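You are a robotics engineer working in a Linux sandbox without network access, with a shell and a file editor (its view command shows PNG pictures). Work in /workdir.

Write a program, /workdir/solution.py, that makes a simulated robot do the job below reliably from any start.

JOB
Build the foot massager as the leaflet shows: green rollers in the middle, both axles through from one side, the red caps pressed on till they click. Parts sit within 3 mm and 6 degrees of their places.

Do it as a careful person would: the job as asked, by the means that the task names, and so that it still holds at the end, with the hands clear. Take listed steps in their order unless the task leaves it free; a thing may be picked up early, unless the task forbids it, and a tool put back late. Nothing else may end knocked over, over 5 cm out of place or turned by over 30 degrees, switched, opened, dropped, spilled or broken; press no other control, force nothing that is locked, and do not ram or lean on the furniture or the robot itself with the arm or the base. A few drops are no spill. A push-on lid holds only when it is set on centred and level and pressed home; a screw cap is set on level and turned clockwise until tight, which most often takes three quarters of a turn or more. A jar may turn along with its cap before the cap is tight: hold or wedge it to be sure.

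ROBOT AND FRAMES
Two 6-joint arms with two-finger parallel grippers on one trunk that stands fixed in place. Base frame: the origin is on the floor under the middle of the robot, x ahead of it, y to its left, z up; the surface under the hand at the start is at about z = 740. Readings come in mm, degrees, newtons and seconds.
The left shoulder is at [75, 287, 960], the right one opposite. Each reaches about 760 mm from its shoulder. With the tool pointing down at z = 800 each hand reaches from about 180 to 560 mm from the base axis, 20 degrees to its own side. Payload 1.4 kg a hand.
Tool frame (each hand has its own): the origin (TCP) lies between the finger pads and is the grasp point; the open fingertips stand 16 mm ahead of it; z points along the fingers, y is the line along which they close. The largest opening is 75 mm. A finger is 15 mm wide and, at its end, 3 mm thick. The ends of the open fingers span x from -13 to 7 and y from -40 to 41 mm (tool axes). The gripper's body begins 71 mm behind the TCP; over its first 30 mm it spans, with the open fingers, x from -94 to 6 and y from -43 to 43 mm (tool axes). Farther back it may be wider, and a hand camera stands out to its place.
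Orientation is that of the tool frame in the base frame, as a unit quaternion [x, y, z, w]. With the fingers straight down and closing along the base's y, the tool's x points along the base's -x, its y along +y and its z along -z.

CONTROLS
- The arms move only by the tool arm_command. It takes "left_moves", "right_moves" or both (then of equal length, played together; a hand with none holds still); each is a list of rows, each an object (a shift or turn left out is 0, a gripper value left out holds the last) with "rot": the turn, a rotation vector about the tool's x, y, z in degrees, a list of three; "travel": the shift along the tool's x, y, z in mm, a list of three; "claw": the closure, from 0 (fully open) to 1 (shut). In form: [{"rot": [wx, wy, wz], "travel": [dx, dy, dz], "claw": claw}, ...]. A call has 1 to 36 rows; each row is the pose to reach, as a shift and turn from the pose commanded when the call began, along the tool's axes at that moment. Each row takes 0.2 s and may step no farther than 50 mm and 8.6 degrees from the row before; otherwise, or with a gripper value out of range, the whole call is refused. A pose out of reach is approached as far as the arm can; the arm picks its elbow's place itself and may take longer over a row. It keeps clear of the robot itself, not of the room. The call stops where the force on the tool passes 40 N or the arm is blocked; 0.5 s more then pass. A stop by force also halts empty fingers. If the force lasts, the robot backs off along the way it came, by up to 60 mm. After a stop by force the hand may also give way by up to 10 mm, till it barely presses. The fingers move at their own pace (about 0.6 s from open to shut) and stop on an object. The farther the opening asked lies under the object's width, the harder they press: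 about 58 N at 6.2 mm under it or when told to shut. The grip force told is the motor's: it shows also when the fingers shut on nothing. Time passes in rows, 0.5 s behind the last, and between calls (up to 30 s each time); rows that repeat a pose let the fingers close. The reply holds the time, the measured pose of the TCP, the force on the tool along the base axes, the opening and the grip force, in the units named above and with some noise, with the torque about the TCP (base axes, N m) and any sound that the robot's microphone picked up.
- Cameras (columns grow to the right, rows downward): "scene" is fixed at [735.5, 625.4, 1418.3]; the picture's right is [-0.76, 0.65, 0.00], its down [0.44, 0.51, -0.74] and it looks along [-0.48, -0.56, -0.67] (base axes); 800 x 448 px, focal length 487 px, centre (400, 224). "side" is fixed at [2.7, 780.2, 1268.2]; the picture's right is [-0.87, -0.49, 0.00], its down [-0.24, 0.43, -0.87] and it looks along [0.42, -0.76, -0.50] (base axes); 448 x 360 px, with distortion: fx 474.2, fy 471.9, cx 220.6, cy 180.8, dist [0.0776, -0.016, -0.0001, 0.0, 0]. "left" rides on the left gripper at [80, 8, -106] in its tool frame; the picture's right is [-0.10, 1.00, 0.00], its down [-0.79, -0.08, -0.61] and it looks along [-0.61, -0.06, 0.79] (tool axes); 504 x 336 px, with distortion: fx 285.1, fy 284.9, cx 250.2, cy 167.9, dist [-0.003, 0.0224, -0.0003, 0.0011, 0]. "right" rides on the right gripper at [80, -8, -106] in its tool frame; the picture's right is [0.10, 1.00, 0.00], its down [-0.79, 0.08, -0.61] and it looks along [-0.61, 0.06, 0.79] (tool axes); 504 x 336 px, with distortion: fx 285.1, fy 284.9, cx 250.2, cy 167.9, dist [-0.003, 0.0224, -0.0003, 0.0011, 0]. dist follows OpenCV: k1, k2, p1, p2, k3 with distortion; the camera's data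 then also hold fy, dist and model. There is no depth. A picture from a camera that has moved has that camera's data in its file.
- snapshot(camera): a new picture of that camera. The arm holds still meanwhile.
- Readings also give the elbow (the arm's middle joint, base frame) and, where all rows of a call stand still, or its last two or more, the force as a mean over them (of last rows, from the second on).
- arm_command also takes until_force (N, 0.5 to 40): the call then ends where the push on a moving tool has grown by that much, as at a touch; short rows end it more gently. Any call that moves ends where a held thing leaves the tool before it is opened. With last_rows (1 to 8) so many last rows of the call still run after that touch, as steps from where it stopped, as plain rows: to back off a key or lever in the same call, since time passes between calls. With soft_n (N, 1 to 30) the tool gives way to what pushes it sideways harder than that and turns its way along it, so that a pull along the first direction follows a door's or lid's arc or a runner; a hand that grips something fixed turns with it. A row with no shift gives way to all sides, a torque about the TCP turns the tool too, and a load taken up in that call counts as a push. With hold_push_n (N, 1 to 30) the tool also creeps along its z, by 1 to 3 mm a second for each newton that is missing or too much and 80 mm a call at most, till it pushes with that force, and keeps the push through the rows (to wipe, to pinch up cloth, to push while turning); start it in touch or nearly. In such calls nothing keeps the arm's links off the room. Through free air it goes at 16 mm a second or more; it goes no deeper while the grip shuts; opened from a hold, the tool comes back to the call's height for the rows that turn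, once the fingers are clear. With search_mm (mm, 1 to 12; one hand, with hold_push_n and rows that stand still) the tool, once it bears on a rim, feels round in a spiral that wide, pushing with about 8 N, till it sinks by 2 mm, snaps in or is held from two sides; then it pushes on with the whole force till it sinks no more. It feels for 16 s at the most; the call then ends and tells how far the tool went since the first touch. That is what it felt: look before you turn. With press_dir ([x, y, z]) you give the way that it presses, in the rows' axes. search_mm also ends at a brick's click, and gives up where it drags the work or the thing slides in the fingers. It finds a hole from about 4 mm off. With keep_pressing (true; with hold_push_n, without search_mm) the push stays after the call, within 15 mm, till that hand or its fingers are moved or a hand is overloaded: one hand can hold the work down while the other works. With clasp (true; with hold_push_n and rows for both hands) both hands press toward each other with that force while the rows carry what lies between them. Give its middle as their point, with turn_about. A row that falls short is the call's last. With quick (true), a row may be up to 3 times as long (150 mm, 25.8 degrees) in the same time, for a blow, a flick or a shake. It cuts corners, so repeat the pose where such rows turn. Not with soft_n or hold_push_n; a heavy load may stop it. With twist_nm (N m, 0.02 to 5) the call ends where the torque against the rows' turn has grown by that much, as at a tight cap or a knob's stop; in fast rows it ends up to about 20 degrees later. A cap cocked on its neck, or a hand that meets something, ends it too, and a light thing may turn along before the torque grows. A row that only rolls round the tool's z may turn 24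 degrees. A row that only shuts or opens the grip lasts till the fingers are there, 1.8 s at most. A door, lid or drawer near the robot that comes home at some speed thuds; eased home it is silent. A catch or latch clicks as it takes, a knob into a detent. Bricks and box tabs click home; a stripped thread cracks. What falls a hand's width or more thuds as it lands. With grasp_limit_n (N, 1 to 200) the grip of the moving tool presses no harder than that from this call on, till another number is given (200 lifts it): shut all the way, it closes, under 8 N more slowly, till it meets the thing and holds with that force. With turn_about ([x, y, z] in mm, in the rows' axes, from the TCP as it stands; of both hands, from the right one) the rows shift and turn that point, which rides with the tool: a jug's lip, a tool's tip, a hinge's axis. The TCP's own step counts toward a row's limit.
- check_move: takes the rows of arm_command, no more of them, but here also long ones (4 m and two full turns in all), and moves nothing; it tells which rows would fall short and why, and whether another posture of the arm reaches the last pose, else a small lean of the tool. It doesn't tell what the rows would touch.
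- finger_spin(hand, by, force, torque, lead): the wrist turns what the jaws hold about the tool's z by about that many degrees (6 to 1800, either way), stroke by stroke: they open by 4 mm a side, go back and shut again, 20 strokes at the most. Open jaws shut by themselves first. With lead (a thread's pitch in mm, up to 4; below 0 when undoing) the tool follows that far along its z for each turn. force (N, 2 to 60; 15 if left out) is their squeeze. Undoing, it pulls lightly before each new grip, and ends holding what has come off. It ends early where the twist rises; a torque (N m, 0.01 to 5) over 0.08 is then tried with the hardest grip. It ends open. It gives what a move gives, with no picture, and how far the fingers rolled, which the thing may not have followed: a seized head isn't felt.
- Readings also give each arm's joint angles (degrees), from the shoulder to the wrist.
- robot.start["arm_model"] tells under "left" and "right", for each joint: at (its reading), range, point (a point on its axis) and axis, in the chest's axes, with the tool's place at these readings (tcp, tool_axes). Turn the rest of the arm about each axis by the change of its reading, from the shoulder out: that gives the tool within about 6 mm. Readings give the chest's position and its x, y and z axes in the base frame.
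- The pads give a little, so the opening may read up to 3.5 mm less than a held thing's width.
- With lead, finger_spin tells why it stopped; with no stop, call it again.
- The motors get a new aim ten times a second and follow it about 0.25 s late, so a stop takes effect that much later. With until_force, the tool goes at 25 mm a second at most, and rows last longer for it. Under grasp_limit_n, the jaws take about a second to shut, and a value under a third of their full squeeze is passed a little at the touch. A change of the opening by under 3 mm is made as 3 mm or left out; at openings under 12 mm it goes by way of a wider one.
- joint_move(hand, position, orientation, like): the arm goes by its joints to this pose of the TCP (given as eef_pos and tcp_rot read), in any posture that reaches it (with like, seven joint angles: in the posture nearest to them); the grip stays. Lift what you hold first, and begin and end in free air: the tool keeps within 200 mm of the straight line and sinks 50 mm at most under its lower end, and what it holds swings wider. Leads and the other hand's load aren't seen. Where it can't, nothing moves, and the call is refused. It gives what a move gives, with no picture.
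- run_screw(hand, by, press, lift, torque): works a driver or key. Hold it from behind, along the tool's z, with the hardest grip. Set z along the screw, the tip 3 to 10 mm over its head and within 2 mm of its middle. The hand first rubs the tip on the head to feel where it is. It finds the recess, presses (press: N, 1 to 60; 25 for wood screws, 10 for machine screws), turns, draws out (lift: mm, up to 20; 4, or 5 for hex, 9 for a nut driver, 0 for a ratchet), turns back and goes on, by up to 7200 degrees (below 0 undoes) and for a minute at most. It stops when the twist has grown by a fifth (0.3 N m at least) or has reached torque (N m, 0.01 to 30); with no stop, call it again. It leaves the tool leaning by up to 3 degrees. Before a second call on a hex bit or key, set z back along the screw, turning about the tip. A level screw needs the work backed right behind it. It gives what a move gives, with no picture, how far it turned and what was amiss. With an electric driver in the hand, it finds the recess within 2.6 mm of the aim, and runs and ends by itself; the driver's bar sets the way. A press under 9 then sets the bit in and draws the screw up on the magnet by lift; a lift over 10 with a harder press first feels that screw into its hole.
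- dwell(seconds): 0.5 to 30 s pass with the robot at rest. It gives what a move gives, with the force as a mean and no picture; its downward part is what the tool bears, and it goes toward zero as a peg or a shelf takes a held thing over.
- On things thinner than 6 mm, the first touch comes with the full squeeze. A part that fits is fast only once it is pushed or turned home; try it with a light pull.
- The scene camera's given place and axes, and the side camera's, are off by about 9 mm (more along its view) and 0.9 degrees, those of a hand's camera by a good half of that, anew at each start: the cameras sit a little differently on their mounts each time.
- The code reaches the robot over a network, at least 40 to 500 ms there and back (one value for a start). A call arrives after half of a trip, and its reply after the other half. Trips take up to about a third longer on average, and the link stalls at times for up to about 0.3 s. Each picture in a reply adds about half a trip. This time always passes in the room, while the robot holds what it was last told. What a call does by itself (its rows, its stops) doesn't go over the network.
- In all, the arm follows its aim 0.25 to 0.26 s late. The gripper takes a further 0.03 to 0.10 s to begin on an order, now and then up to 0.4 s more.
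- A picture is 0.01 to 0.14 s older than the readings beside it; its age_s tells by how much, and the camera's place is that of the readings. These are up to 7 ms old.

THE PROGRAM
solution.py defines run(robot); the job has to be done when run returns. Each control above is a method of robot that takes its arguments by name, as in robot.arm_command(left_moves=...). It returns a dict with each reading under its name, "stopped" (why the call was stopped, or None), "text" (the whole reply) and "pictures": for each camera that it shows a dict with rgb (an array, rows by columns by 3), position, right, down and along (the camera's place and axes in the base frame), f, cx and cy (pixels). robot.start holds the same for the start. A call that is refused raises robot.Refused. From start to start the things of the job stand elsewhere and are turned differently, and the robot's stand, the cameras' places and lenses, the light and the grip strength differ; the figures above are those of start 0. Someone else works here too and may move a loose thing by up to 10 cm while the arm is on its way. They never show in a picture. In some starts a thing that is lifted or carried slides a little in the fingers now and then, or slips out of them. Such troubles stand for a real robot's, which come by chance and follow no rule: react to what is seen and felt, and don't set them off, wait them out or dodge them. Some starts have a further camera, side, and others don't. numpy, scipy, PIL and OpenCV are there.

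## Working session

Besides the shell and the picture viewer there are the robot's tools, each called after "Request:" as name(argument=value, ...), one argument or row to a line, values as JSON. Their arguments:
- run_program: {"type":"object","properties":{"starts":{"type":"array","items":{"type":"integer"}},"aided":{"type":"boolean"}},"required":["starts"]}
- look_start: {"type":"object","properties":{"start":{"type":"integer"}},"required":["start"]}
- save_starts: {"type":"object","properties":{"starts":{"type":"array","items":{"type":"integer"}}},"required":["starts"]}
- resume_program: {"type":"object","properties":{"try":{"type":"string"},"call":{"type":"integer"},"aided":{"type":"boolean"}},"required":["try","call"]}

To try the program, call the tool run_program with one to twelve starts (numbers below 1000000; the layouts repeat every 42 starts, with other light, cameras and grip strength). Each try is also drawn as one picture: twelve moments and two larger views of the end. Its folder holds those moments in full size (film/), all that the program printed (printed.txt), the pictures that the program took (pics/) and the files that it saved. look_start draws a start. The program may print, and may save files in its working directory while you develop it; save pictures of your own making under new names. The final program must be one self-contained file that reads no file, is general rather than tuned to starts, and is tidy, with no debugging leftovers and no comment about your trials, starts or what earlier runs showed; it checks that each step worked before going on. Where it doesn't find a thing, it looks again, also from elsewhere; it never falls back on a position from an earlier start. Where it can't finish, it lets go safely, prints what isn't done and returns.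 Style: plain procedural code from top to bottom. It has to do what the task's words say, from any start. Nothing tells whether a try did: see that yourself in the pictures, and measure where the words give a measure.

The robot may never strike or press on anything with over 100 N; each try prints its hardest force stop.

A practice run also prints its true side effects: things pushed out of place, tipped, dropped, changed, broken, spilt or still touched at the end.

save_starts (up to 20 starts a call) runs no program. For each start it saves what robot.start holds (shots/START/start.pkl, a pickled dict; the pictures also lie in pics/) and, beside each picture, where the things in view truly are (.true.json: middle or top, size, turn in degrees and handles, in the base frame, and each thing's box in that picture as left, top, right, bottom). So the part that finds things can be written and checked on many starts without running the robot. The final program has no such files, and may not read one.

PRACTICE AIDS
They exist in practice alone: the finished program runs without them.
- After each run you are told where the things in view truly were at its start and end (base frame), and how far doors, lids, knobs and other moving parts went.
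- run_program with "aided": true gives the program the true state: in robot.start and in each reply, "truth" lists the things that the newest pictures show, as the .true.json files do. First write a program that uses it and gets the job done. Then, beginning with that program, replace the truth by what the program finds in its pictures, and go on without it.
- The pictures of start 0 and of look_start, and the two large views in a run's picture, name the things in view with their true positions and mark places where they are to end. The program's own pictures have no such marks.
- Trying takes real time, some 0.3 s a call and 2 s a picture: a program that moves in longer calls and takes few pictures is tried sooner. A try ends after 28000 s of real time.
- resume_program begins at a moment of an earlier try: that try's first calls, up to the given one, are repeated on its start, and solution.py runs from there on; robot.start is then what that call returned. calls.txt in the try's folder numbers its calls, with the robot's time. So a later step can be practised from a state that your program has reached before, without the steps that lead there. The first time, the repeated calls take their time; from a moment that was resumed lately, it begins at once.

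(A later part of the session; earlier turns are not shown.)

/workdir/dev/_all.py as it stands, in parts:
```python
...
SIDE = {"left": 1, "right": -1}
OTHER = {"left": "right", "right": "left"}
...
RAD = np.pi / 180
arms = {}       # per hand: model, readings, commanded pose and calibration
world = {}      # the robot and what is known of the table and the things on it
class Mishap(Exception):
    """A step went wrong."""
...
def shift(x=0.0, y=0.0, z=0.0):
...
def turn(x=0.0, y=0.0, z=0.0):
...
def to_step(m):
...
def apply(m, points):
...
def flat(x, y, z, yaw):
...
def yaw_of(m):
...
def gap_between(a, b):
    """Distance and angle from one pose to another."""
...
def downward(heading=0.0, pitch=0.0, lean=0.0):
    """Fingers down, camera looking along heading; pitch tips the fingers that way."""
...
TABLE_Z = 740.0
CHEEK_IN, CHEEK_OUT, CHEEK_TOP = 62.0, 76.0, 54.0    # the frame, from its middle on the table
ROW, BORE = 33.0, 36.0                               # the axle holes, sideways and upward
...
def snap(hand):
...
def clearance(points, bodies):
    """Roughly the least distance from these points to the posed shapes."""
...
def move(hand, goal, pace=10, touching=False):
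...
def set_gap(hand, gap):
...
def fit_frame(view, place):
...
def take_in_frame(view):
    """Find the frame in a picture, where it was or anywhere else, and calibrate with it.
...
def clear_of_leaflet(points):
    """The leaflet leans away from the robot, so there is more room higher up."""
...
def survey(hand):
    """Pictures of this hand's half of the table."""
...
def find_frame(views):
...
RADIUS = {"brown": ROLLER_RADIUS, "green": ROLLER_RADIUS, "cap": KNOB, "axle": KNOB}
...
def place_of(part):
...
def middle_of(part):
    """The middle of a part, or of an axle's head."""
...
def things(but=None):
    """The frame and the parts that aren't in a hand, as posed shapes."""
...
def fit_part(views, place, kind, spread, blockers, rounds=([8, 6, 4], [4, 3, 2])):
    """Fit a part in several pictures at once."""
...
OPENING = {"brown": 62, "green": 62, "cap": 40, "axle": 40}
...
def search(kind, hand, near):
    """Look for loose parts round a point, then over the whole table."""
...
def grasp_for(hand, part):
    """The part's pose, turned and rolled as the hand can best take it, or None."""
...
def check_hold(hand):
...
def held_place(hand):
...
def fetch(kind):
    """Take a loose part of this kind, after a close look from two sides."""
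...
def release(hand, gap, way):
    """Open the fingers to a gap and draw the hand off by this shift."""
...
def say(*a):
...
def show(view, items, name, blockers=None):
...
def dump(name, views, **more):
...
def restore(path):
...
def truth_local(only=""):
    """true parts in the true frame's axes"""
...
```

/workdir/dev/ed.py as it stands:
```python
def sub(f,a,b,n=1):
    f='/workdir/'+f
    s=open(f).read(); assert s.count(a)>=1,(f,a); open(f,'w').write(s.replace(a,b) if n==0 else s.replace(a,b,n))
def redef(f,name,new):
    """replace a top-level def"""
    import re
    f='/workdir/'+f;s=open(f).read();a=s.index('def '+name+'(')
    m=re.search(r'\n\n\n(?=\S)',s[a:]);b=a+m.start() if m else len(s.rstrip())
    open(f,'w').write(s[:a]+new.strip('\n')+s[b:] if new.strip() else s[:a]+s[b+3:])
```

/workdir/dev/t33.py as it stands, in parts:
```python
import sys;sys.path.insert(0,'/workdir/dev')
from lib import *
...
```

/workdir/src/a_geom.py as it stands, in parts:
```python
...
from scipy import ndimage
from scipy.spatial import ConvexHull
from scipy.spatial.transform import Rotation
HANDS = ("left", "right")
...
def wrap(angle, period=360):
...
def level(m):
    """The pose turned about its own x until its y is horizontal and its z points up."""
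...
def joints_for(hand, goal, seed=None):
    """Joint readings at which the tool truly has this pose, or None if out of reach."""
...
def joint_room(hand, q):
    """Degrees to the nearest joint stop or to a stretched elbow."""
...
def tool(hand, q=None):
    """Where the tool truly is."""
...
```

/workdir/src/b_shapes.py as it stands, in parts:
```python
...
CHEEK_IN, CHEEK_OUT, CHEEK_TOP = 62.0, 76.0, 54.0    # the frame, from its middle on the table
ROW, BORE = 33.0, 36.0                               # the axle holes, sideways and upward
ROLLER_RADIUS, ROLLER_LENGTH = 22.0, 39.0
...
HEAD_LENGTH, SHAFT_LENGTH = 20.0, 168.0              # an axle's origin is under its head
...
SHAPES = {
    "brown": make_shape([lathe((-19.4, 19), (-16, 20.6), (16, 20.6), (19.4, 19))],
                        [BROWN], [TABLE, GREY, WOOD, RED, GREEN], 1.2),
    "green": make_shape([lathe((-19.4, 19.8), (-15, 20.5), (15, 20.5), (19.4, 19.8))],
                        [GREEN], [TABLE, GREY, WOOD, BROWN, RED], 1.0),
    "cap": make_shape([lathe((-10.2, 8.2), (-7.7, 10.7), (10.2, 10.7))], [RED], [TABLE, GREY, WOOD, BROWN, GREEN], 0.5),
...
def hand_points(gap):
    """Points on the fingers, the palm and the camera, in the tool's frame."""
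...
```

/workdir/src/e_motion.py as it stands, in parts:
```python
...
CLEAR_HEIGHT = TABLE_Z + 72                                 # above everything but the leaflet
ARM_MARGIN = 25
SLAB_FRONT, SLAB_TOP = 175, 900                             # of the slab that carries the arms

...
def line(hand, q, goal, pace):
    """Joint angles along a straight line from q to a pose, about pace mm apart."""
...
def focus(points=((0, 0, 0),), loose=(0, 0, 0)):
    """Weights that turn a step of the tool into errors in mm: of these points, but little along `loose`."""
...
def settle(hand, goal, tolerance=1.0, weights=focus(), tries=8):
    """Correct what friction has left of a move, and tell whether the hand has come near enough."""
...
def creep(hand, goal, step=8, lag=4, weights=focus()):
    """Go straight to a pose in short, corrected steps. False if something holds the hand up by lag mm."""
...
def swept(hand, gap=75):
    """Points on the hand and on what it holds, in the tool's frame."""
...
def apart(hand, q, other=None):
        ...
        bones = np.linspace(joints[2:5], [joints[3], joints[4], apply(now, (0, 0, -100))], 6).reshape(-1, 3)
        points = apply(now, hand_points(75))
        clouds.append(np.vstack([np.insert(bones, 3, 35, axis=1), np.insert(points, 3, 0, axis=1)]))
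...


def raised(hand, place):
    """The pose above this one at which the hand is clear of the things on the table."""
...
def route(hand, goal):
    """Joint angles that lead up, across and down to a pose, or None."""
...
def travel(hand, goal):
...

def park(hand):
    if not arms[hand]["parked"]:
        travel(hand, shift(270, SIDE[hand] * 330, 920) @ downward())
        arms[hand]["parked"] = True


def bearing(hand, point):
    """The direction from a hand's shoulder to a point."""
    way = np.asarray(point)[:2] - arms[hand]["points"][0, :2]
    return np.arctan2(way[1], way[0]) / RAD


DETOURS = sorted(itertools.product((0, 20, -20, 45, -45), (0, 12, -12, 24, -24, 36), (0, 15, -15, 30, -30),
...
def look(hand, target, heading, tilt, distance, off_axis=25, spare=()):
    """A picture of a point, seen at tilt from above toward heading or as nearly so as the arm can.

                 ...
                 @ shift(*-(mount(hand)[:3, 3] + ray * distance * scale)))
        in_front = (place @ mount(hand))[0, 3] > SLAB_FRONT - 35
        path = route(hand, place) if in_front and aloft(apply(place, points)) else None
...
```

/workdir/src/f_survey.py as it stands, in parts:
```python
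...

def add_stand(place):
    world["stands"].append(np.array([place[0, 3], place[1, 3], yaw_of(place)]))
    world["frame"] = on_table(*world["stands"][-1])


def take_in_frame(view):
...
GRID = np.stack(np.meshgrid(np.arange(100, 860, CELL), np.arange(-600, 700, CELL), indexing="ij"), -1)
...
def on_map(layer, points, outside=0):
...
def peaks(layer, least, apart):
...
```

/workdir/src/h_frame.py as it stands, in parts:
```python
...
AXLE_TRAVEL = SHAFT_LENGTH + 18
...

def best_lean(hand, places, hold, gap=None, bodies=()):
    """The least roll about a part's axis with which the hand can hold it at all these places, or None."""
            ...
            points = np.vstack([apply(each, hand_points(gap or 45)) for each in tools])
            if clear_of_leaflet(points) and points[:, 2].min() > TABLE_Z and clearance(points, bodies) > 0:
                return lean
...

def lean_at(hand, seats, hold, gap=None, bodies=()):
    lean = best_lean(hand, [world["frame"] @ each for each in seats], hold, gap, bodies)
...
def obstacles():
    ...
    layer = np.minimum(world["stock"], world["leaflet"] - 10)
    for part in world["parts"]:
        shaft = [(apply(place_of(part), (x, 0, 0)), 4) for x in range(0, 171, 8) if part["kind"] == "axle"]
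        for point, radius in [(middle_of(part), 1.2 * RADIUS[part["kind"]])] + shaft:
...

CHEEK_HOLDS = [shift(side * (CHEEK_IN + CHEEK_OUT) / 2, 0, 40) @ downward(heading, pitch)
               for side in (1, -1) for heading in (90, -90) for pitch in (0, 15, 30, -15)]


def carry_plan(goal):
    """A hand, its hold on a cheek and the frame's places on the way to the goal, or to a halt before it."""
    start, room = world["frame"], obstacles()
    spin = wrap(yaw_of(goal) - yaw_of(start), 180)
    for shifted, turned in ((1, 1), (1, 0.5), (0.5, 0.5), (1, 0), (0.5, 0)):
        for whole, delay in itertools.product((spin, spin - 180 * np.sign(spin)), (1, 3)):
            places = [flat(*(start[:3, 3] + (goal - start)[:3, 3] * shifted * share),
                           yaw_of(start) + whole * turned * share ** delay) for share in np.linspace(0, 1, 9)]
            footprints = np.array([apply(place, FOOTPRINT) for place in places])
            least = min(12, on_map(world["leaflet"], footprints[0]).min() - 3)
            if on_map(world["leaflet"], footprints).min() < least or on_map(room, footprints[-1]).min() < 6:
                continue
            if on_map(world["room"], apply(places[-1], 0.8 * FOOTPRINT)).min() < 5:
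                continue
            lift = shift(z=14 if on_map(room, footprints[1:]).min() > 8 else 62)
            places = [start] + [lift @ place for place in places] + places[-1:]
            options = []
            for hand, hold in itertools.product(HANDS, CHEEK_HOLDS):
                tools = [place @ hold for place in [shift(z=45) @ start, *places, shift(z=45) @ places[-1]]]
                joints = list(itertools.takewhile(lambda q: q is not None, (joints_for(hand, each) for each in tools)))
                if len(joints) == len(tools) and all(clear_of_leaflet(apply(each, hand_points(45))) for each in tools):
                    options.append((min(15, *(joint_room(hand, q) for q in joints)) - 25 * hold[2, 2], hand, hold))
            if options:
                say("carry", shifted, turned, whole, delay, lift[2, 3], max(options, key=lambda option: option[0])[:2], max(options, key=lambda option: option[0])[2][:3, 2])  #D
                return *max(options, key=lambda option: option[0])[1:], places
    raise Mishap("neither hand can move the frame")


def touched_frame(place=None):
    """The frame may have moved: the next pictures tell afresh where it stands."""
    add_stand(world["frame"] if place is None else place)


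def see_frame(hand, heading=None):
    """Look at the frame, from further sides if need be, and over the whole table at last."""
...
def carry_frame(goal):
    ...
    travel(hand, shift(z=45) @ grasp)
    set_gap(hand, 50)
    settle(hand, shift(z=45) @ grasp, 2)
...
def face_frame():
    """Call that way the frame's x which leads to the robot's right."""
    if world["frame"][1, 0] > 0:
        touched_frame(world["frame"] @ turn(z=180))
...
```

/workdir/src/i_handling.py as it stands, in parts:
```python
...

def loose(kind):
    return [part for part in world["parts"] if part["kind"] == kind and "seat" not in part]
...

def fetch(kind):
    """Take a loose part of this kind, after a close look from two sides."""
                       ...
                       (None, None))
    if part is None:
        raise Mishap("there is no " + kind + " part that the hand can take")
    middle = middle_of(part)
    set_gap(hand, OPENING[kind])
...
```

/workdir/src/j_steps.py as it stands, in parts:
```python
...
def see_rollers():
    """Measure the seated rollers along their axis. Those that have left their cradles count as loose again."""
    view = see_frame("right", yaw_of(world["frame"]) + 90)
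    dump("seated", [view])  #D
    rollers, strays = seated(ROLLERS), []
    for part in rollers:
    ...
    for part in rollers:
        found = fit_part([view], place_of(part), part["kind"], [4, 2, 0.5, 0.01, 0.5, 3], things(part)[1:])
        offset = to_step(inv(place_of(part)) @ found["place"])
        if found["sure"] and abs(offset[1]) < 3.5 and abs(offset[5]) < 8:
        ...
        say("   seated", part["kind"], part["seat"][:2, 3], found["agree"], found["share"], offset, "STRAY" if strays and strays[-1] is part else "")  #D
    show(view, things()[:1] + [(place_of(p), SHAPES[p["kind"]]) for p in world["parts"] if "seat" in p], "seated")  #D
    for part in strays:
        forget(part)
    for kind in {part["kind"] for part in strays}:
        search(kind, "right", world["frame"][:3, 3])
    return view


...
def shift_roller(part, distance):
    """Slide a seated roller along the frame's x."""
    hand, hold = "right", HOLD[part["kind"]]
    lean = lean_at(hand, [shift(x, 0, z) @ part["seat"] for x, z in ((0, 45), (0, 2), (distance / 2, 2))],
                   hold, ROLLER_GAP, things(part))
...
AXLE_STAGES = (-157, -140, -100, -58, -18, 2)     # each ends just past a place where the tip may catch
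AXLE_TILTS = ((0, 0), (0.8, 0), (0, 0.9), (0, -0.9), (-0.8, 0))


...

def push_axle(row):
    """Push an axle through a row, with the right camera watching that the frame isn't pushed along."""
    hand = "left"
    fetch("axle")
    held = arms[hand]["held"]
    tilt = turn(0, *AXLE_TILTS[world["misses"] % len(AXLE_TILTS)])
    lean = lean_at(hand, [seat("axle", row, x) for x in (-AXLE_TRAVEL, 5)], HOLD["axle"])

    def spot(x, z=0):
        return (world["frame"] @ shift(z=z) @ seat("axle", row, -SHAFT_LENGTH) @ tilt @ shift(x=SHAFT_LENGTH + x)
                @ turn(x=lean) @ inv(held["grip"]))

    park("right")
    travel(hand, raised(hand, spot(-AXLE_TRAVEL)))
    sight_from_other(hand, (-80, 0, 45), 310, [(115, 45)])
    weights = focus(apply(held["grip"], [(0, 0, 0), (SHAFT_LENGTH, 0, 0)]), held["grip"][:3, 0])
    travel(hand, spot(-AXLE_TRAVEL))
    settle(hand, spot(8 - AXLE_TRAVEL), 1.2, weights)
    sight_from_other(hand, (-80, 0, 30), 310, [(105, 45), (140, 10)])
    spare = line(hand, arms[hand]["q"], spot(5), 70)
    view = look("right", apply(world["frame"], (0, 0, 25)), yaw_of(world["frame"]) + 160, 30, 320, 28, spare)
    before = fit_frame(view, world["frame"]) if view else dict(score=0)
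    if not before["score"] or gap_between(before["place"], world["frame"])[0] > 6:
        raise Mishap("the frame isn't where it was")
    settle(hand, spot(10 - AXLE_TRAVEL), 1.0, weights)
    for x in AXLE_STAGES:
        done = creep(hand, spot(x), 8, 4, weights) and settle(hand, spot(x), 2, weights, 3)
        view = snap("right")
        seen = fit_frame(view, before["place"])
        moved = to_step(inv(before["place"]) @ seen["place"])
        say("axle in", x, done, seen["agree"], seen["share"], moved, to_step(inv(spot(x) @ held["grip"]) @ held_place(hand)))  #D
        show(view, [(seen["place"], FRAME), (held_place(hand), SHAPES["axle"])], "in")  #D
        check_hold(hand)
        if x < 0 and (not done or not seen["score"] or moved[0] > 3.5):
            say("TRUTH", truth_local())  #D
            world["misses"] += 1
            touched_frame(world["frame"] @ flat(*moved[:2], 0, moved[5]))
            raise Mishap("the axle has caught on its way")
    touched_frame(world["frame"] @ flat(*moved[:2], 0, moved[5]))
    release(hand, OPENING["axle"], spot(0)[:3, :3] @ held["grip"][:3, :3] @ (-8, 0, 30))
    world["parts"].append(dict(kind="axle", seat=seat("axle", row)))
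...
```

```bash
cd /workdir; cat > /tmp/e4.py <<'EOF'
import sys; sys.path.insert(0,'/workdir/dev')
from ed import *
m='src/e_motion.py'
sub(m,'SLAB_FRONT, SLAB_TOP = 175, 900 ','SLAB_FRONT, SLAB_TOP = 172, 875 ')
redef(m,'aloft','''
def in_the_open(points):
    """Whether these points keep off the robot's slab and the leaflet."""
    return not ((points[:, 0] < SLAB_FRONT) & (points[:, 2] < SLAB_TOP)).any() and clear_of_leaflet(points)


def aloft(points, height=CLEAR_HEIGHT):
    return points[:, 2].min() >= height and in_the_open(points)
''')
sub(m,'[0, 3] > SLAB_FRONT - 35','[0, 3] > SLAB_FRONT - 25')
sub(m,'points = apply(now, hand_points(75))','points = apply(now, swept(each))')
redef(m,'park','''
def park(hand):
    """Take a hand out of the other's way, turned as what it holds allows."""
    if arms[hand]["parked"]:
        return
    for x, y, z, heading in ((270, 330, 920, 0), (320, 400, 940, 90), (300, 380, 980, 45), (270, 330, 1000, 0)):
        place = shift(x, SIDE[hand] * y, z) @ downward(SIDE[hand] * heading)
        if in_the_open(apply(place, swept(hand))) and route(hand, place):
            break
    travel(hand, place)
    arms[hand]["parked"] = True
''')
h='src/h_frame.py'
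sub(h,'if clear_of_leaflet(points) and points[:, 2].min()','if in_the_open(points) and points[:, 2].min()')
sub(h,'all(clear_of_leaflet(apply(each, hand_points(45))) for each in tools)','all(in_the_open(apply(each, hand_points(45))) for each in tools)')
redef(h,'see_frame','''
def see_frame(hand, heading=None, x=0):
    """Look at the frame, from further sides if need be, and over the whole table at last."""
    park(OTHER[hand])
    middle = apply(world["frame"], (x, 0, 25))
    heading = bearing(hand, middle) if heading is None else heading
    for swerve, tilt, distance in ((0, 25, 285), (40, 20, 380), (-40, 20, 380)):
        view = look(hand, middle, heading + swerve, tilt, distance, 23)
        if view and take_in_frame(view):
            return view
    if not find_frame(survey(hand) + survey(OTHER[hand])):
        raise Mishap("the frame is not to be seen")
    raise Mishap("the frame has moved far")
''')
f='src/j_steps.py'
sub(f,'''    view = see_frame("right", yaw_of(world["frame"]) + 90)
    dump("seated", [view])  #D
''','''    views = {side: see_frame("right", yaw_of(world["frame"]) + 90, 55 * side) for side in (-1, 1)}
    dump("seated2", list(views.values()))  #D
''')
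sub(f,'''        found = fit_part([view], place_of(part), part["kind"], [4, 2, 0.5, 0.01, 0.5, 3], things(part)[1:])
''','''        near = [view for side, view in views.items() if side != -part["side"]]
        found = fit_part(near, place_of(part), part["kind"], [4, 2, 0.5, 0.01, 0.5, 3], things(part)[1:])
''')
sub(f,'''    show(view, things()[:1] + [(place_of(p), SHAPES[p["kind"]]) for p in world["parts"] if "seat" in p], "seated")  #D
''','''    for side, view in views.items(): show(view, things()[:1] + [(place_of(p), SHAPES[p["kind"]]) for p in world["parts"] if "seat" in p], f"seated{side}")  #D
''')
sub(f,'''        search(kind, "right", world["frame"][:3, 3])
    return view
''','''        search(kind, "right", world["frame"][:3, 3])
''')
sub(f,'''    hand, hold = "right", HOLD[part["kind"]]
''','''    hand, hold = "right", shift(z=4) @ HOLD[part["kind"]]
''')
sub(f,'''AXLE_TILTS = ((0, 0), (0.8, 0), (0, 0.9), (0, -0.9), (-0.8, 0))
''','''TIP_OFFSETS = ((0, 0), (0, -2), (0, 2), (2, 0), (-2, 0), (0, -4), (3, -2), (-3, -2))
''')
redef(f,'push_axle','''
def push_axle(row):
    """Push an axle through a row. Where its tip catches, draw it back a little and aim it beside the last try."""
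    hand = "left"
    fetch("axle")
    held = arms[hand]["held"]
    lean = lean_at(hand, [seat("axle", row, x) for x in (-AXLE_TRAVEL, 5)], HOLD["axle"])

    def spot(x, y=0, z=0):
        """The axle at x from home, with its tip set off by y and z: once well inside, by a tilt about the hole."""
        depth = SHAFT_LENGTH + x - 7
        aside = turn(0, -z / depth / RAD, y / depth / RAD) if depth > 40 else shift(0, y, z)
        return world["frame"] @ seat("axle", row, 7) @ aside @ shift(x=x - 7) @ turn(x=lean) @ inv(held["grip"])

    park("right")
    travel(hand, raised(hand, spot(-AXLE_TRAVEL)))
    sight_from_other(hand, (-80, 0, 45), 310, [(115, 45)])
    weights = focus(apply(held["grip"], [(0, 0, 0), (SHAFT_LENGTH, 0, 0)]), held["grip"][:3, 0])
    travel(hand, spot(-AXLE_TRAVEL))
    settle(hand, spot(8 - AXLE_TRAVEL), 1.2, weights)
    sight_from_other(hand, (-80, 0, 30), 310, [(105, 45), (140, 10)])
    spare = line(hand, arms[hand]["q"], spot(5), 70)
    view = look("right", apply(world["frame"], (0, 0, 25)), yaw_of(world["frame"]) + 160, 30, 320, 28, spare)
    seen = fit_frame(view, world["frame"]) if view else dict(score=0)
    if not seen["score"] or gap_between(seen["place"], world["frame"])[0] > 6:
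        raise Mishap("the frame isn't where it was")
    settle(hand, spot(10 - AXLE_TRAVEL), 1.0, weights)
    touched_frame()
    for x in AXLE_STAGES:
        for offset in TIP_OFFSETS:
            if any(offset):
                creep(hand, spot(x - 26), 12, 8, weights)
                settle(hand, spot(x - 24, *offset), 1.0, weights, 4)
            done = creep(hand, spot(x, *offset), 8, 4, weights) and settle(hand, spot(x, *offset), 2, weights, 3)
            seen, pushed = watch_frame(seen)
            say("axle in", x, offset, done, pushed, to_step(inv(spot(x) @ held["grip"]) @ held_place(hand)), truth_local("steel"))  #D
            check_hold(hand)
            if x > 0 or done and pushed < 3:
                break
        else:
            raise Mishap("the axle has caught on its way")
    release(hand, OPENING["axle"], spot(0)[:3, :3] @ held["grip"][:3, :3] @ (-8, 0, 30))
    world["parts"].append(dict(kind="axle", seat=seat("axle", row)))
''')
sub(f,'''def push_axle(row''','''def watch_frame(before):
    """Follow the frame with the right camera, which stands still. Gives the new fit and how far it was pushed along."""
    seen = fit_frame(snap("right"), before["place"])
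    if not seen["score"]:
        raise Mishap("the frame isn't where it was")
    moved = to_step(inv(before["place"]) @ seen["place"])
    touched_frame(world["frame"] @ flat(*moved[:2], 0, moved[5]))
    return seen, moved[0]


def push_axle(row''')
sub('src/b_shapes.py','ROW, BORE = 33.0, 36.0                               # the axle holes, sideways and upward','ROW, BORE = 33.0, 35.0                               # where the axles lie, sideways and upward')
EOF
python3 /tmp/e4.py; grep -n "BORE" src/*.py
```

```text
src/b_shapes.py:7:ROW, BORE = 33.0, 35.0                               # where the axles lie, sideways and upward
src/h_frame.py:22:        return shift(x - CHEEK_OUT, row * ROW, BORE)
src/h_frame.py:24:        return shift(x + CHEEK_OUT + CAP_LENGTH / 2, row * ROW, BORE) @ turn(z=180)
src/h_frame.py:25:    return shift(x, row * ROW, BORE - 1) @ turn(z=180)
src/i_handling.py:91:        if depth > 0 and abs(x) < 110 and abs(abs(y) - ROW) < 9 and abs(z - BORE) < 9 and abs(line_up[0, 0]) > 0.95:
```

```bash
cd /workdir; cat > /tmp/e5.py <<'EOF'
import sys; sys.path.insert(0,'/workdir/dev')
from ed import *
h='src/h_frame.py'
sub(h,'row * ROW, BORE) @ turn(z=180)','row * ROW, BORE + 0.5) @ turn(z=180)')
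redef(h,'best_lean','''
def seated(kinds=SHAPES, row=None):
    return [part for part in world["parts"]
            if part["kind"] in kinds and "seat" in part and row in (None, np.sign(part["seat"][1, 3]))]


def room_for(hand, tools, gap, bodies=()):
    """Degrees that the joints have to spare at these poses, or 0 if the hand would touch something."""
    room = 90.0
    for each in tools:
        q = joints_for(hand, each)
        if q is None:
            return 0.0
        room = min(room, joint_room(hand, q))
    points = np.vstack([apply(each, hand_points(gap)) for each in tools])
    return room if aloft(points, TABLE_Z) and clearance(points, bodies) > 0 else 0.0


def best_lean(hand, places, hold, gap=45, bodies=()):
    """The least roll about a part's axis with which the hand can hold it at all these places, or None."""
    best, most = None, 3
    for lean in LEANS:
        room = room_for(hand, [place @ turn(x=lean) @ hold for place in places], gap, bodies)
        if room > 9:
            return lean
        if room > most:
            best, most = lean, room
    return best
''')
sub(h,'def lean_at(hand, seats, hold, gap=None, bodies=()):','def lean_at(hand, seats, hold, gap=45, bodies=()):')
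redef('src/j_steps.py','seated','')
sub(h,'''    for part in world["parts"]:
        shaft = [(apply(place_of(part), (x, 0, 0)), 4)''','''    for part in loose():
        shaft = [(apply(part["place"], (x, 0, 0)), 4)''')
sub(h,'''def room_for(''','''def loose(kinds=SHAPES):
    return [part for part in world["parts"] if part["kind"] in kinds and "seat" not in part]


def room_for(''')
sub(h,'''CHEEK_HOLDS = [shift(side * (CHEEK_IN + CHEEK_OUT) / 2, 0, 40) @ downward(heading, pitch)
''','''CHEEK_HOLDS = [shift(side * (CHEEK_IN + CHEEK_OUT) / 2, 0, 40) @ downward(heading, pitch)
''')
redef(h,'carry_plan','''
def carry_plan(goal):
    """A hand, its hold on a cheek and the frame's places on the way to the goal, or to a halt before it.

    A frame with parts in it is taken by the top of the cheek, and drawn over the table.
    """
    start, room, loaded = world["frame"], obstacles(), bool(seated())
    spin = wrap(yaw_of(goal) - yaw_of(start), 360 if loaded else 180)
    spins = [spin] if loaded else [spin, spin - 180 * np.sign(spin)]
    holds = [shift(z=17 * loaded) @ hold for hold in CHEEK_HOLDS]
    for (shifted, turned), whole, delay in itertools.product(HALTS, spins, (1, 3)):
        places = [flat(*(start[:3, 3] + (goal - start)[:3, 3] * shifted * share),
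                       yaw_of(start) + whole * turned * share ** delay) for share in np.linspace(0, 1, 9)]
        footprints = np.array([apply(place, FOOTPRINT) for place in places])
        least = min(12, on_map(world["leaflet"], footprints[0]).min() - 3)
        if on_map(world["leaflet"], footprints).min() < least or on_map(room, footprints[-1]).min() < 6:
            continue
        if on_map(world["room"], apply(places[-1], 0.8 * FOOTPRINT)).min() < 5:
            continue
        lift = shift(z=0 if loaded else 14 if on_map(room, footprints[1:]).min() > 8 else 62)
        places = [start] + [lift @ place for place in places] + places[-1:]
        stops = [shift(z=45) @ start, *places, shift(z=45) @ places[-1]]
        options = [(room_for(hand, [place @ hold for place in stops], 45), hand, hold)
                   for hand in HANDS if not arms[hand]["held"] for hold in holds
                   if clearance(apply(start @ hold, hand_points(CHEEK_GAP)), things()[1:]) > 0]
        options = [(min(15, spare) - 25 * hold[2, 2], hand, hold) for spare, hand, hold in options if spare]
        if options:
            say("carry", shifted, turned, whole, delay, lift[2, 3], max(options, key=lambda option: option[0])[:2], max(options, key=lambda option: option[0])[2][:3, 2])  #D
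            return *max(options, key=lambda option: option[0])[1:], places
    raise Mishap("neither hand can move the frame")
''')
sub(h,'''for pitch in (0, 15, 30, -15)]
''','''for pitch in (0, 15, 30, -15)]
CHEEK_GAP = 44
HALTS = ((1, 1), (1, 0.5), (0.5, 0.5), (1, 0), (0.5, 0))      # shares of the way and of the turn
''')
sub(h,'set_gap(hand, 50)','set_gap(hand, CHEEK_GAP)',0)
sub(h,'''    set_gap(hand, CHEEK_GAP)
    move(hand, shift(z=45) @ tool(hand), touching=True)
    set_gap(hand, 75)
''','''    release(hand, CHEEK_GAP, (0, 0, 45))
''')
sub(h,'''    if world["frame"][1, 0] > 0:''','''    if world["frame"][1, 0] > 0 and not seated():''')
sub('src/f_survey.py','''def add_stand(place):
''','''def add_stand(place):
    """Begin a new place of the frame, which the sightings from now on refine."""
    if all(sighting["stand"] != len(world["stands"]) - 1 for sighting in world["sightings"]):
        del world["stands"][-1:]
''')
g='src/i_handling.py'
redef(g,'loose','')
sub(g,'loose(kind)','loose([kind])',0)
sub(g,'''    if part is None:
        raise Mishap("there is no " + kind + " part that the hand can take")
''','''    if not parts:
        raise Mishap("no " + kind + " part is to be seen")
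    if part is None:
        relay(parts[0])
        raise Mishap("the " + kind + " part had to be laid afresh")
''')
sub(g,'''def fetch(kind)''','''def free_spots(near):
    """Points on the bare table, away from all things and from the axles' way, the nearest first."""
    taken = apply(world["frame"], np.vstack([FOOTPRINT, CORRIDOR]))[:, :2]
    room = np.minimum(np.minimum(obstacles(), world["room"]), cKDTree(taken).query(GRID)[0])
    return peaks(np.minimum(room, 60) - norm(GRID - near[:2], axis=2) / 15 + 30 * (room > 25), 25, 45)


def relay_plan(part):
    """A hand and its poses for taking a part that it cannot use as it lies, and for laying it down well.

    A part that stands on end is tipped most of the way, and falls the rest.
    """
    kind, place, middle = part["kind"], part["place"], middle_of(part)
    if abs(place[2, 0]) > 0.7:
        takes = [(heading, 35, -35) for heading in range(0, 360, 30)]
    else:
        takes = [(yaw_of(place) + swerve, pitch, pitch) for swerve in (0, 180, 90, -90)[:2 if kind == "axle" else 4]
                 for pitch in (0, 25)]
    corners = np.vstack([corners for corners, _ in SHAPES[kind]["solids"]])
    spots = free_spots(middle)
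    for hand, (heading, pitch, tipped) in itertools.product((WORKER[kind], OTHER[WORKER[kind]]), takes):
        take = shift(*middle) @ shift(z=8) @ downward(heading, pitch)
        if arms[hand]["held"] or room_for(hand, [take, shift(z=60) @ take], OPENING[kind], things(part)) < 5:
            continue
        for spot, turned in itertools.product(spots, range(0, 360, 15)):
            put = shift(*spot, TABLE_Z) @ downward(turned, tipped)
            laid = put @ inv(take) @ place
            put = shift(z=TABLE_Z + 1.5 - apply(laid, corners)[:, 2].min()) @ put
            facing = {"cap": laid[1, 0], "axle": -laid[1, 0]}.get(kind, abs(laid[1, 0]))
            if (facing > 0.88 or kind == "cap" and tipped != pitch and facing < -0.88) \\
                    and best_lean(WORKER[kind], [flat(*spot, TABLE_Z + RADIUS[kind], yaw_of(laid) % 180)]
                                  if kind != "axle" else [level(laid)], HOLD[kind]) is not None \\
                    and room_for(hand, [put, shift(z=60) @ put], OPENING[kind], things(part)) > 5:
                return hand, take, put
    raise Mishap("neither hand can take the " + kind + " part")


def relay(part):
    kind = part["kind"]
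    hand, take, put = relay_plan(part)
    say("relay", kind, hand, take[:3, 3], take[:3, 2], put[:3, 3], put[:3, 2])  #D
    park(OTHER[hand])
    travel(hand, shift(z=60) @ take)
    set_gap(hand, OPENING[kind])
    settle(hand, shift(z=60) @ take, 2)
    if creep(hand, take, 12) and shut(hand, 2 * RADIUS[kind]):
        forget(part)
        arms[hand]["held"] = dict(kind=kind, shape=SHAPES[kind], grip=inv(take) @ part["place"])
        travel(hand, shift(z=20) @ put)
        creep(hand, put, 7, 3)
    release(hand, OPENING[kind], (0, 0, 50))
    search(kind, WORKER[kind], tool(hand)[:3, 3])


def fetch(kind)''')
sub('src/a_geom.py','import ConvexHull','import ConvexHull, cKDTree')
EOF
python3 /tmp/e5.py; python3 build.py dev resume=027_start20:cap-1
```

```text
/workdir/runs/027_start20/state_cap-1.pkl call 531
2070 lines
```

Request:
resume_program(
  try="027_start20",
  call=531,
  aided=true,
)

```text
start 20: the program ran to its end; ended at 1045 s after 114 calls; force stops 0; side effects: none; picture: runs/028_start20/film.png
truly, at the start (base frame, mm): massager frame middle [490.0, 105.0, 767.0], turned -136.0 degrees; ribbed roller middle [626.0, -120.0, 772.0], turned 65.0 degrees; studded roller middle [626.0, -260.0, 772.0], turned -96.0 degrees; ribbed roller middle [551.0, -190.0, 772.0], turned -145.0 degrees; ribbed roller middle [551.0, -260.0, 772.0], turned -158.0 degrees; studded roller middle [551.0, -120.0, 772.0], turned -12.0 degrees; ribbed roller middle [626.0, -190.0, 772.0], turned -96.0 degrees; steel axle middle [454.0, 321.0, 760.0], turned 0.0 degrees; steel axle middle [508.0, 321.0, 760.0], turned 0.0 degrees; axle cap middle [491.0, -161.0, 761.0], turned 90.0 degrees; axle cap middle [491.0, -221.0, 761.0],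 turned 90.0 degrees
truly, at the end (base frame, mm): massager frame middle [420.0, 56.0, 767.0], turned -78.0 degrees; ribbed roller middle [444.0, 102.0, 774.0], turned 12.0 degrees; studded roller middle [388.0, 48.0, 774.0], turned -168.0 degrees; ribbed roller middle [461.0, 22.0, 774.0], turned 12.0 degrees; ribbed roller middle [396.0, 8.0, 774.0], turned 12.0 degrees; studded roller middle [452.0, 63.0, 774.0], turned 12.0 degrees; ribbed roller middle [379.0, 89.0, 774.0], turned 12.0 degrees; steel axle middle [452.0, 66.0, 775.0], turned 12.0 degrees; steel axle middle [387.0, 52.0, 775.0], turned -168.0 degrees; axle cap middle [470.0, -22.0, 775.0], turned 12.0 degrees; axle cap middle [406.0, -36.0, 775.0], turned 13.0 degrees
BUILT
```

```bash
cd /workdir; ./lg | grep -v -e look -e settle -e 'frame seen'| cut -c1-250; cat > /tmp/t5.py <<'EOF'
import sys; sys.path.insert(0,'/workdir/dev')
from lib import *
rng=np.random.default_rng(0)
for run in ('027_start2','027_start20','027_start7'):
    restore(f'/workdir/runs/{run}/state_placed.pkl')
    spots=free_spots(world['frame'][:3,3]); print(run,world['stands'][-1],[tuple(map(int,s)) for s in spots])
    room=np.minimum(np.minimum(obstacles(),world['room']),norm(GRID-world['frame'][:2,3],axis=2)-105)
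    cells=GRID[(room>20)&(norm(GRID-(world['frame'][:2,3]+(30,-110)),axis=2)<230)]
    for kind in ('brown','cap','axle'):
        res=[]
        for i in range(10):
            xy=cells[rng.integers(len(cells))]+(0,200*(kind=='axle'))
            standing=i%2 and kind!='axle'
            place=shift(*xy,740+RADIUS[kind]-(2 if standing else 0))@(turn(y=-90) if standing else turn(z=rng.uniform(-180,180)))
            part=dict(kind=kind,place=place); world['parts'].append(part); t=time.time()
            if grasp_for(WORKER[kind],part) is not None: r='direct'
            else:
                try: hand,take,put=relay_plan(part); r=hand
                except Mishap: r=f'NONE{xy.astype(int)}{yaw_of(place):.0f}'
            res.append(('S' if standing else '')+r+f'({time.time()-t:.0f})'); forget(part)
        print(kind,res)
EOF
python3 /tmp/t5.py
```

```text
/workdir/runs/028_start20/
[536 889s]    seated brown [-37.6  33. ] 40 0.78 [ 2.   0.2 -0.1 -0.  -0.  -0.6] 
[536 889s]    seated brown [42.5 33. ] 33 0.87 [-3.5  0.7 -0.1  0.  -0.  -0.4] 
[536 889s]    seated green [ 2.2 33. ] 70 0.99 [ 1.4  0.5 -0.1  0.   0.   0.2] 
[536 889s]    seated brown [-37. -33.] 33 0.97 [-2.  -0.6 -0.   0.  -0.   0.3] 
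[536 889s]    seated brown [ 42.2 -33. ] 58 0.94 [-3.2 -0.4 -0.   0.  -0.   0.3] 
[536 889s]    seated green [  1.6 -33. ] 78 1.00 [-1.6  0.3 -0.  -0.  -0.  -0.2] 
[551 912s] shut right 43.00
[555 916s] shifted brown -3.11 [-0.4  0.6 -1.6  0.3  0.1 -0.1]
[568 934s] shut right 42.20
[572 938s] shifted brown -3.65 [-1.2  0.9  1.3  0.1  0.1  0.1]
[588 958s] shut right 42.50
[592 963s] shifted green -2.17 [ 0.2 -1.1  0.7 -0.1 -0.1  0.2]
[610 986s] shut right 42.50
[613 989s] shifted green -1.56 [-0.4 -0.4  0.3  0.   0.1 -0.1]
[615 992s] TRUTH frame [420.0, 56.0, 767.0] -78.0 ribb[-40.  33.  34.] stud[  1.2 -33.   34. ] ribb[41.8 33.  34. ] ribb[ 42.  -33.5  34. ] stud[-0.2 32.8 34. ] ribb[-41.8 -33.   34. ] stee[
[619 1000s]    seated brown [-41.3  33. ] 42 0.82 [ 2.3  0.5 -0.1 -0.  -0.  -2.1] 
[619 1000s]    seated brown [41.3 33. ] 41 0.80 [-2.3  0.9 -0.   0.  -0.  -0.7] 
[619 1000s]    seated green [-0.2 33. ] 70 1.00 [ 0.2  0.5 -0.  -0.   0.   0.6] 
[619 1000s]    seated brown [-42.8 -33. ] 56 0.90 [ 3.8 -1.1  0.1  0.   0.   0.1] 
[619 1000s]    seated brown [ 42. -33.] 58 0.94 [-3.   0.3  0.  -0.  -0.   0.1] 
[619 1000s]    seated green [  0.8 -33. ] 103 1.00 [-0.8  0.3  0.1  0.   0.  -0.5] 
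[628 1016s] shut right 42.20
[632 1021s] shifted brown 1.80 [ 0.2 -1.  -0.3 -0.3 -0.1 -0. ]
[634 1024s] TRUTH frame [420.0, 56.0, 767.0] -78.0 ribb[-40.  33.  34.] stud[  1.2 -33.   34. ] ribb[41.8 33.  34. ] ribb[ 42.  -33.5  34. ] stud[-0.2 32.8 34. ] ribb[-40.8 -33.2  34. ] stee
[638 1032s]    seated brown [-39.5  33. ] 27 0.73 [ 0.5  0.4 -0.1  0.   0.   0.2] 
[638 1032s]    seated brown [41.5 33. ] 42 0.81 [-2.5  0.7 -0.  -0.  -0.  -0. ] 
[638 1032s]    seated green [-0.4 33. ] 63 1.00 [ 0.2  0.3  0.   0.  -0.   0.7] 
[638 1032s]    seated brown [-40.4 -33. ] 56 0.88 [ 1.4 -1.   0.   0.   0.   0.1] 
[638 1032s]    seated brown [ 42.1 -33. ] 60 0.97 [-3.1 -0.2  0.  -0.  -0.   0.1] 
[638 1032s]    seated green [  0.8 -33. ] 98 1.00 [ 0.   0.2  0.1 -0.  -0.  -0.1] 
[640 1035s]    home axle 8 1.00 0 [-0.1 -0.  -0.   0.  -0.   0. ]
[640 1035s]    home axle 18 1.00 1 [-0.2 -0.  -0.  -0.  -0.   0. ]
[640 1035s]    home cap 15 1.00 1 [ 0.3 -0.   0.  -0.   0.   0. ]
[640 1035s]    home cap 19 1.00 1 [ 0.1 -0.1  0.  -0.  -0.   0. ]
[640 1035s] TRUTH frame [420.0, 56.0, 767.0] -78.0 ribb[-40.  33.  34.] stud[  1.2 -33.   34. ] ribb[41.8 33.  34. ] ribb[ 42.  -33.5  34. ] stud[-0.2 32.8 34. ] ribb[-40.8 -33.2  34. ] stee
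[640 1035s] BUILT
[645 1045s] real 966.17
027_start2 [ 280.63  -13.55 -120.1 ] [(432, -12), (212, 128), (208, -128), (208, -176), (436, 36), (208, -224), (432, -80), (200, 84), (208, -272), (460, 276), (420, 300), (200, 172)]
brown ['direct(0)', 'Sright(0)', 'NONE[ 216 -312]-174(0)', 'SNONE[ 176 -228]0(0)', 'NONE[ 196 -292]149(0)', 'Sright(1)', 'direct(0)', 'Sleft(3)', 'direct(0)', 'Sright(0)']
cap ['NONE[ 208 -124]-179(0)', 'Sright(0)', 'NONE[ 228 -260]-168(0)', 'Sright(1)', 'right(0)', 'Sright(0)', 'NONE[ 184 -308]15(0)', 'SNONE[444  44]0(12)', 'NONE[ 180 -148]-28(0)', 'SNONE[ 212 -164]0(0)']
axle ['NONE[228  12]-135(0)', 'NONE[172 112]61(0)', 'NONE[356 300]42(1)', 'NONE[408 224]-42(1)', 'NONE[236  52]173(0)', 'NONE[500 -44]67(0)', 'direct(0)', 'NONE[408 252]-40(1)', 'direct(0)', 'NONE[188  28]9(0)']
027_start20 [420.06  48.57 -79.83] [(548, 72), (556, 24), (540, 120), (400, -96), (564, -24), (584, 100), (592, 52), (568, 156), (600, 4), (388, -140), (628, 80), (612, 136)]
brown ['direct(0)', 'Sright(0)', 'NONE[588   4]156(0)', 'SNONE[632  56]0(0)', 'NONE[544  84]26(3)', 'Sright(0)', 'direct(0)', 'Sright(0)', 'NONE[536 108]-39(2)', 'Sright(0)']
cap ['right(0)', 'SNONE[632  68]0(0)', 'NONE[588 -52]-150(0)', 'SNONE[564  92]0(4)', 'direct(0)', 'SNONE[616  52]0(0)', 'right(0)', 'Sright(0)', 'direct(0)', 'Sright(0)']
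axle ['NONE[556 124]-18(1)', 'NONE[376  32]107(0)', 'NONE[584 240]-161(1)', 'NONE[396 -40]-34(0)', 'NONE[676 148]-147(0)', 'NONE[388 -12]29(0)', 'NONE[636 216]62(0)', 'NONE[412 -56]-108(0)', 'NONE[596 292]-49(1)', 'NONE[652 172]-142(0)']
027_start7 [ 430.03   43.37 -105.11] [(304, 76), (556, 8), (316, 120), (568, 52), (328, 164), (580, 96), (308, -64), (600, 20), (588, -24), (576, 144), (612, 64), (296, 28)]
brown ['NONE[556  80]154(2)', 'SNONE[588  48]0(4)', 'right(0)', 'Sright(1)', 'direct(0)', 'SNONE[556 -60]0(4)', 'NONE[ 644 -104]178(0)', 'SNONE[588 -72]0(1)', 'direct(0)', 'SNONE[644 -52]0(0)']
cap ['direct(0)', 'Sright(1)', 'direct(0)', 'SNONE[560 140]0(6)', 'direct(0)', 'Sright(0)', 'NONE[608  16]156(0)', 'SNONE[ 604 -156]0(1)', 'direct(0)', 'Sright(0)']
axle ['NONE[648 248]168(0)', 'NONE[640 104]-175(0)', 'direct(0)', 'NONE[628 128]165(0)', 'NONE[328 168]170(1)', 'direct(0)', 'NONE[336  24]-7(0)', 'NONE[620 200]-96(0)', 'NONE[632 220]152(0)', 'NONE[616 248]-84(0)']
```

```bash
cd /workdir && ls && wc -l src/*.py dev/*.py build.py && cat build.py && cat lg ls1
```

```text
build.py
dev
lg
ls1
pics
runs
shots
solution.py
src
start0
tab.py
v
   214 src/a_geom.py
    80 src/b_shapes.py
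   234 src/c_vision.py
    71 src/d_calibration.py
   261 src/e_motion.py
   158 src/f_survey.py
   112 src/g_parts.py
   217 src/h_frame.py
   207 src/i_handling.py
   306 src/j_steps.py
   102 src/k_main.py
  2041 dev/_all.py
   180 dev/b_vision_old.py
    48 dev/base0.py
    79 dev/devkit.py
    18 dev/e1.py
    30 dev/e2.py
    22 dev/e3.py
    26 dev/e4.py
    13 dev/e5.py
    27 dev/e6.py
    21 dev/e7.py
    35 dev/e8.py
     9 dev/ed.py
    51 dev/kin0.py
     7 dev/leaf.py
    20 dev/lib.py
    21 dev/m1.py
    21 dev/m2.py
    27 dev/main.py
    18 dev/mont.py
    31 dev/t1.py
     9 dev/t10.py
     9 dev/t11.py
    48 dev/t12.py
    14 dev/t13.py
    12 dev/t14.py
    19 dev/t15.py
    26 dev/t16.py
    27 dev/t17.py
    37 dev/t18.py
    21 dev/t19.py
    16 dev/t2.py
    36 dev/t20.py
    18 dev/t21.py
    20 dev/t22.py
    23 dev/t23.py
     3 dev/t24.py
    20 dev/t25.py
    13 dev/t26.py
    16 dev/t27.py
    18 dev/t28.py
    12 dev/t29.py
    33 dev/t3.py
    30 dev/t30.py
    12 dev/t31.py
    17 dev/t32.py
     5 dev/t33.py
    27 dev/t4.py
    23 dev/t40.py
     5 dev/t41.py
    10 dev/t42.py
    13 dev/t43.py
     8 dev/t44.py
    19 dev/t45.py
    27 dev/t5.py
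    19 dev/t6.py
    23 dev/t7.py
    12 dev/t8.py
    15 dev/t9.py
    98 dev/vis0.py
    15 build.py
  5535 total
"""build.py final | dev [extra.py]"""
import sys,glob,re
src=''.join(open(f).read() for f in sorted(glob.glob('/workdir/src/*.py')))
if sys.argv[1]=='final':
    src=''.join(l for l in src.splitlines(True) if not l.rstrip().endswith('#D')).rstrip()+'\n'
else:
    src+=open('/workdir/dev/devkit.py').read()
    opt=dict(a.split('=') for a in sys.argv[2:])
    src+=f"RESUME={opt.get('resume') and glob.glob('/workdir/runs/'+opt['resume'].replace(':','*/state_')+'.pkl')[0]!r}\nSTOP={opt.get('stop')!r}\n"
    if opt.get('resume'):
        import pickle;f=glob.glob('/workdir/runs/'+opt['resume'].replace(':','*/state_')+'.pkl')[0];print(f,'call',pickle.load(open(f,'rb'))[2]['n'])
    src+=open('/workdir/dev/'+opt.get('main','main.py')).read()
compile(src,'solution.py','exec')
open('/workdir/solution.py','w').write(src)
print(len(src.splitlines()),'lines')
#!/bin/bash
# lg [prefix] : print the log of a run without the trivial lines
if [ -n "$1" ]; then d=$(ls -d /workdir/runs/$1*/ | tail -1); else d=$(ls -d /workdir/runs/*/ | tail -1); fi
echo $d; cut -c1-190 $d/log.txt | grep -v -e 'settle [a-z]* \[[0-9.]*\]$' -e CHECKPOINT -e '~~~' -e '   identify'
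#!/bin/bash
# ls1 prefix : short summary of runs
for d in /workdir/runs/$1*/; do echo "== $d"; grep -A1 -e MISHAP $d/log.txt | grep -v '^--' | cut -c1-${2:-170}; grep -e TEXT -e HALT -e STRAY -e 'NOT DONE' -e BUILT -e Error -e real -e 'carry ' $d/log.txt | cut -c1-170; grep TRUTH $d/log.txt | tail -1 | cut -c1-400; done
```

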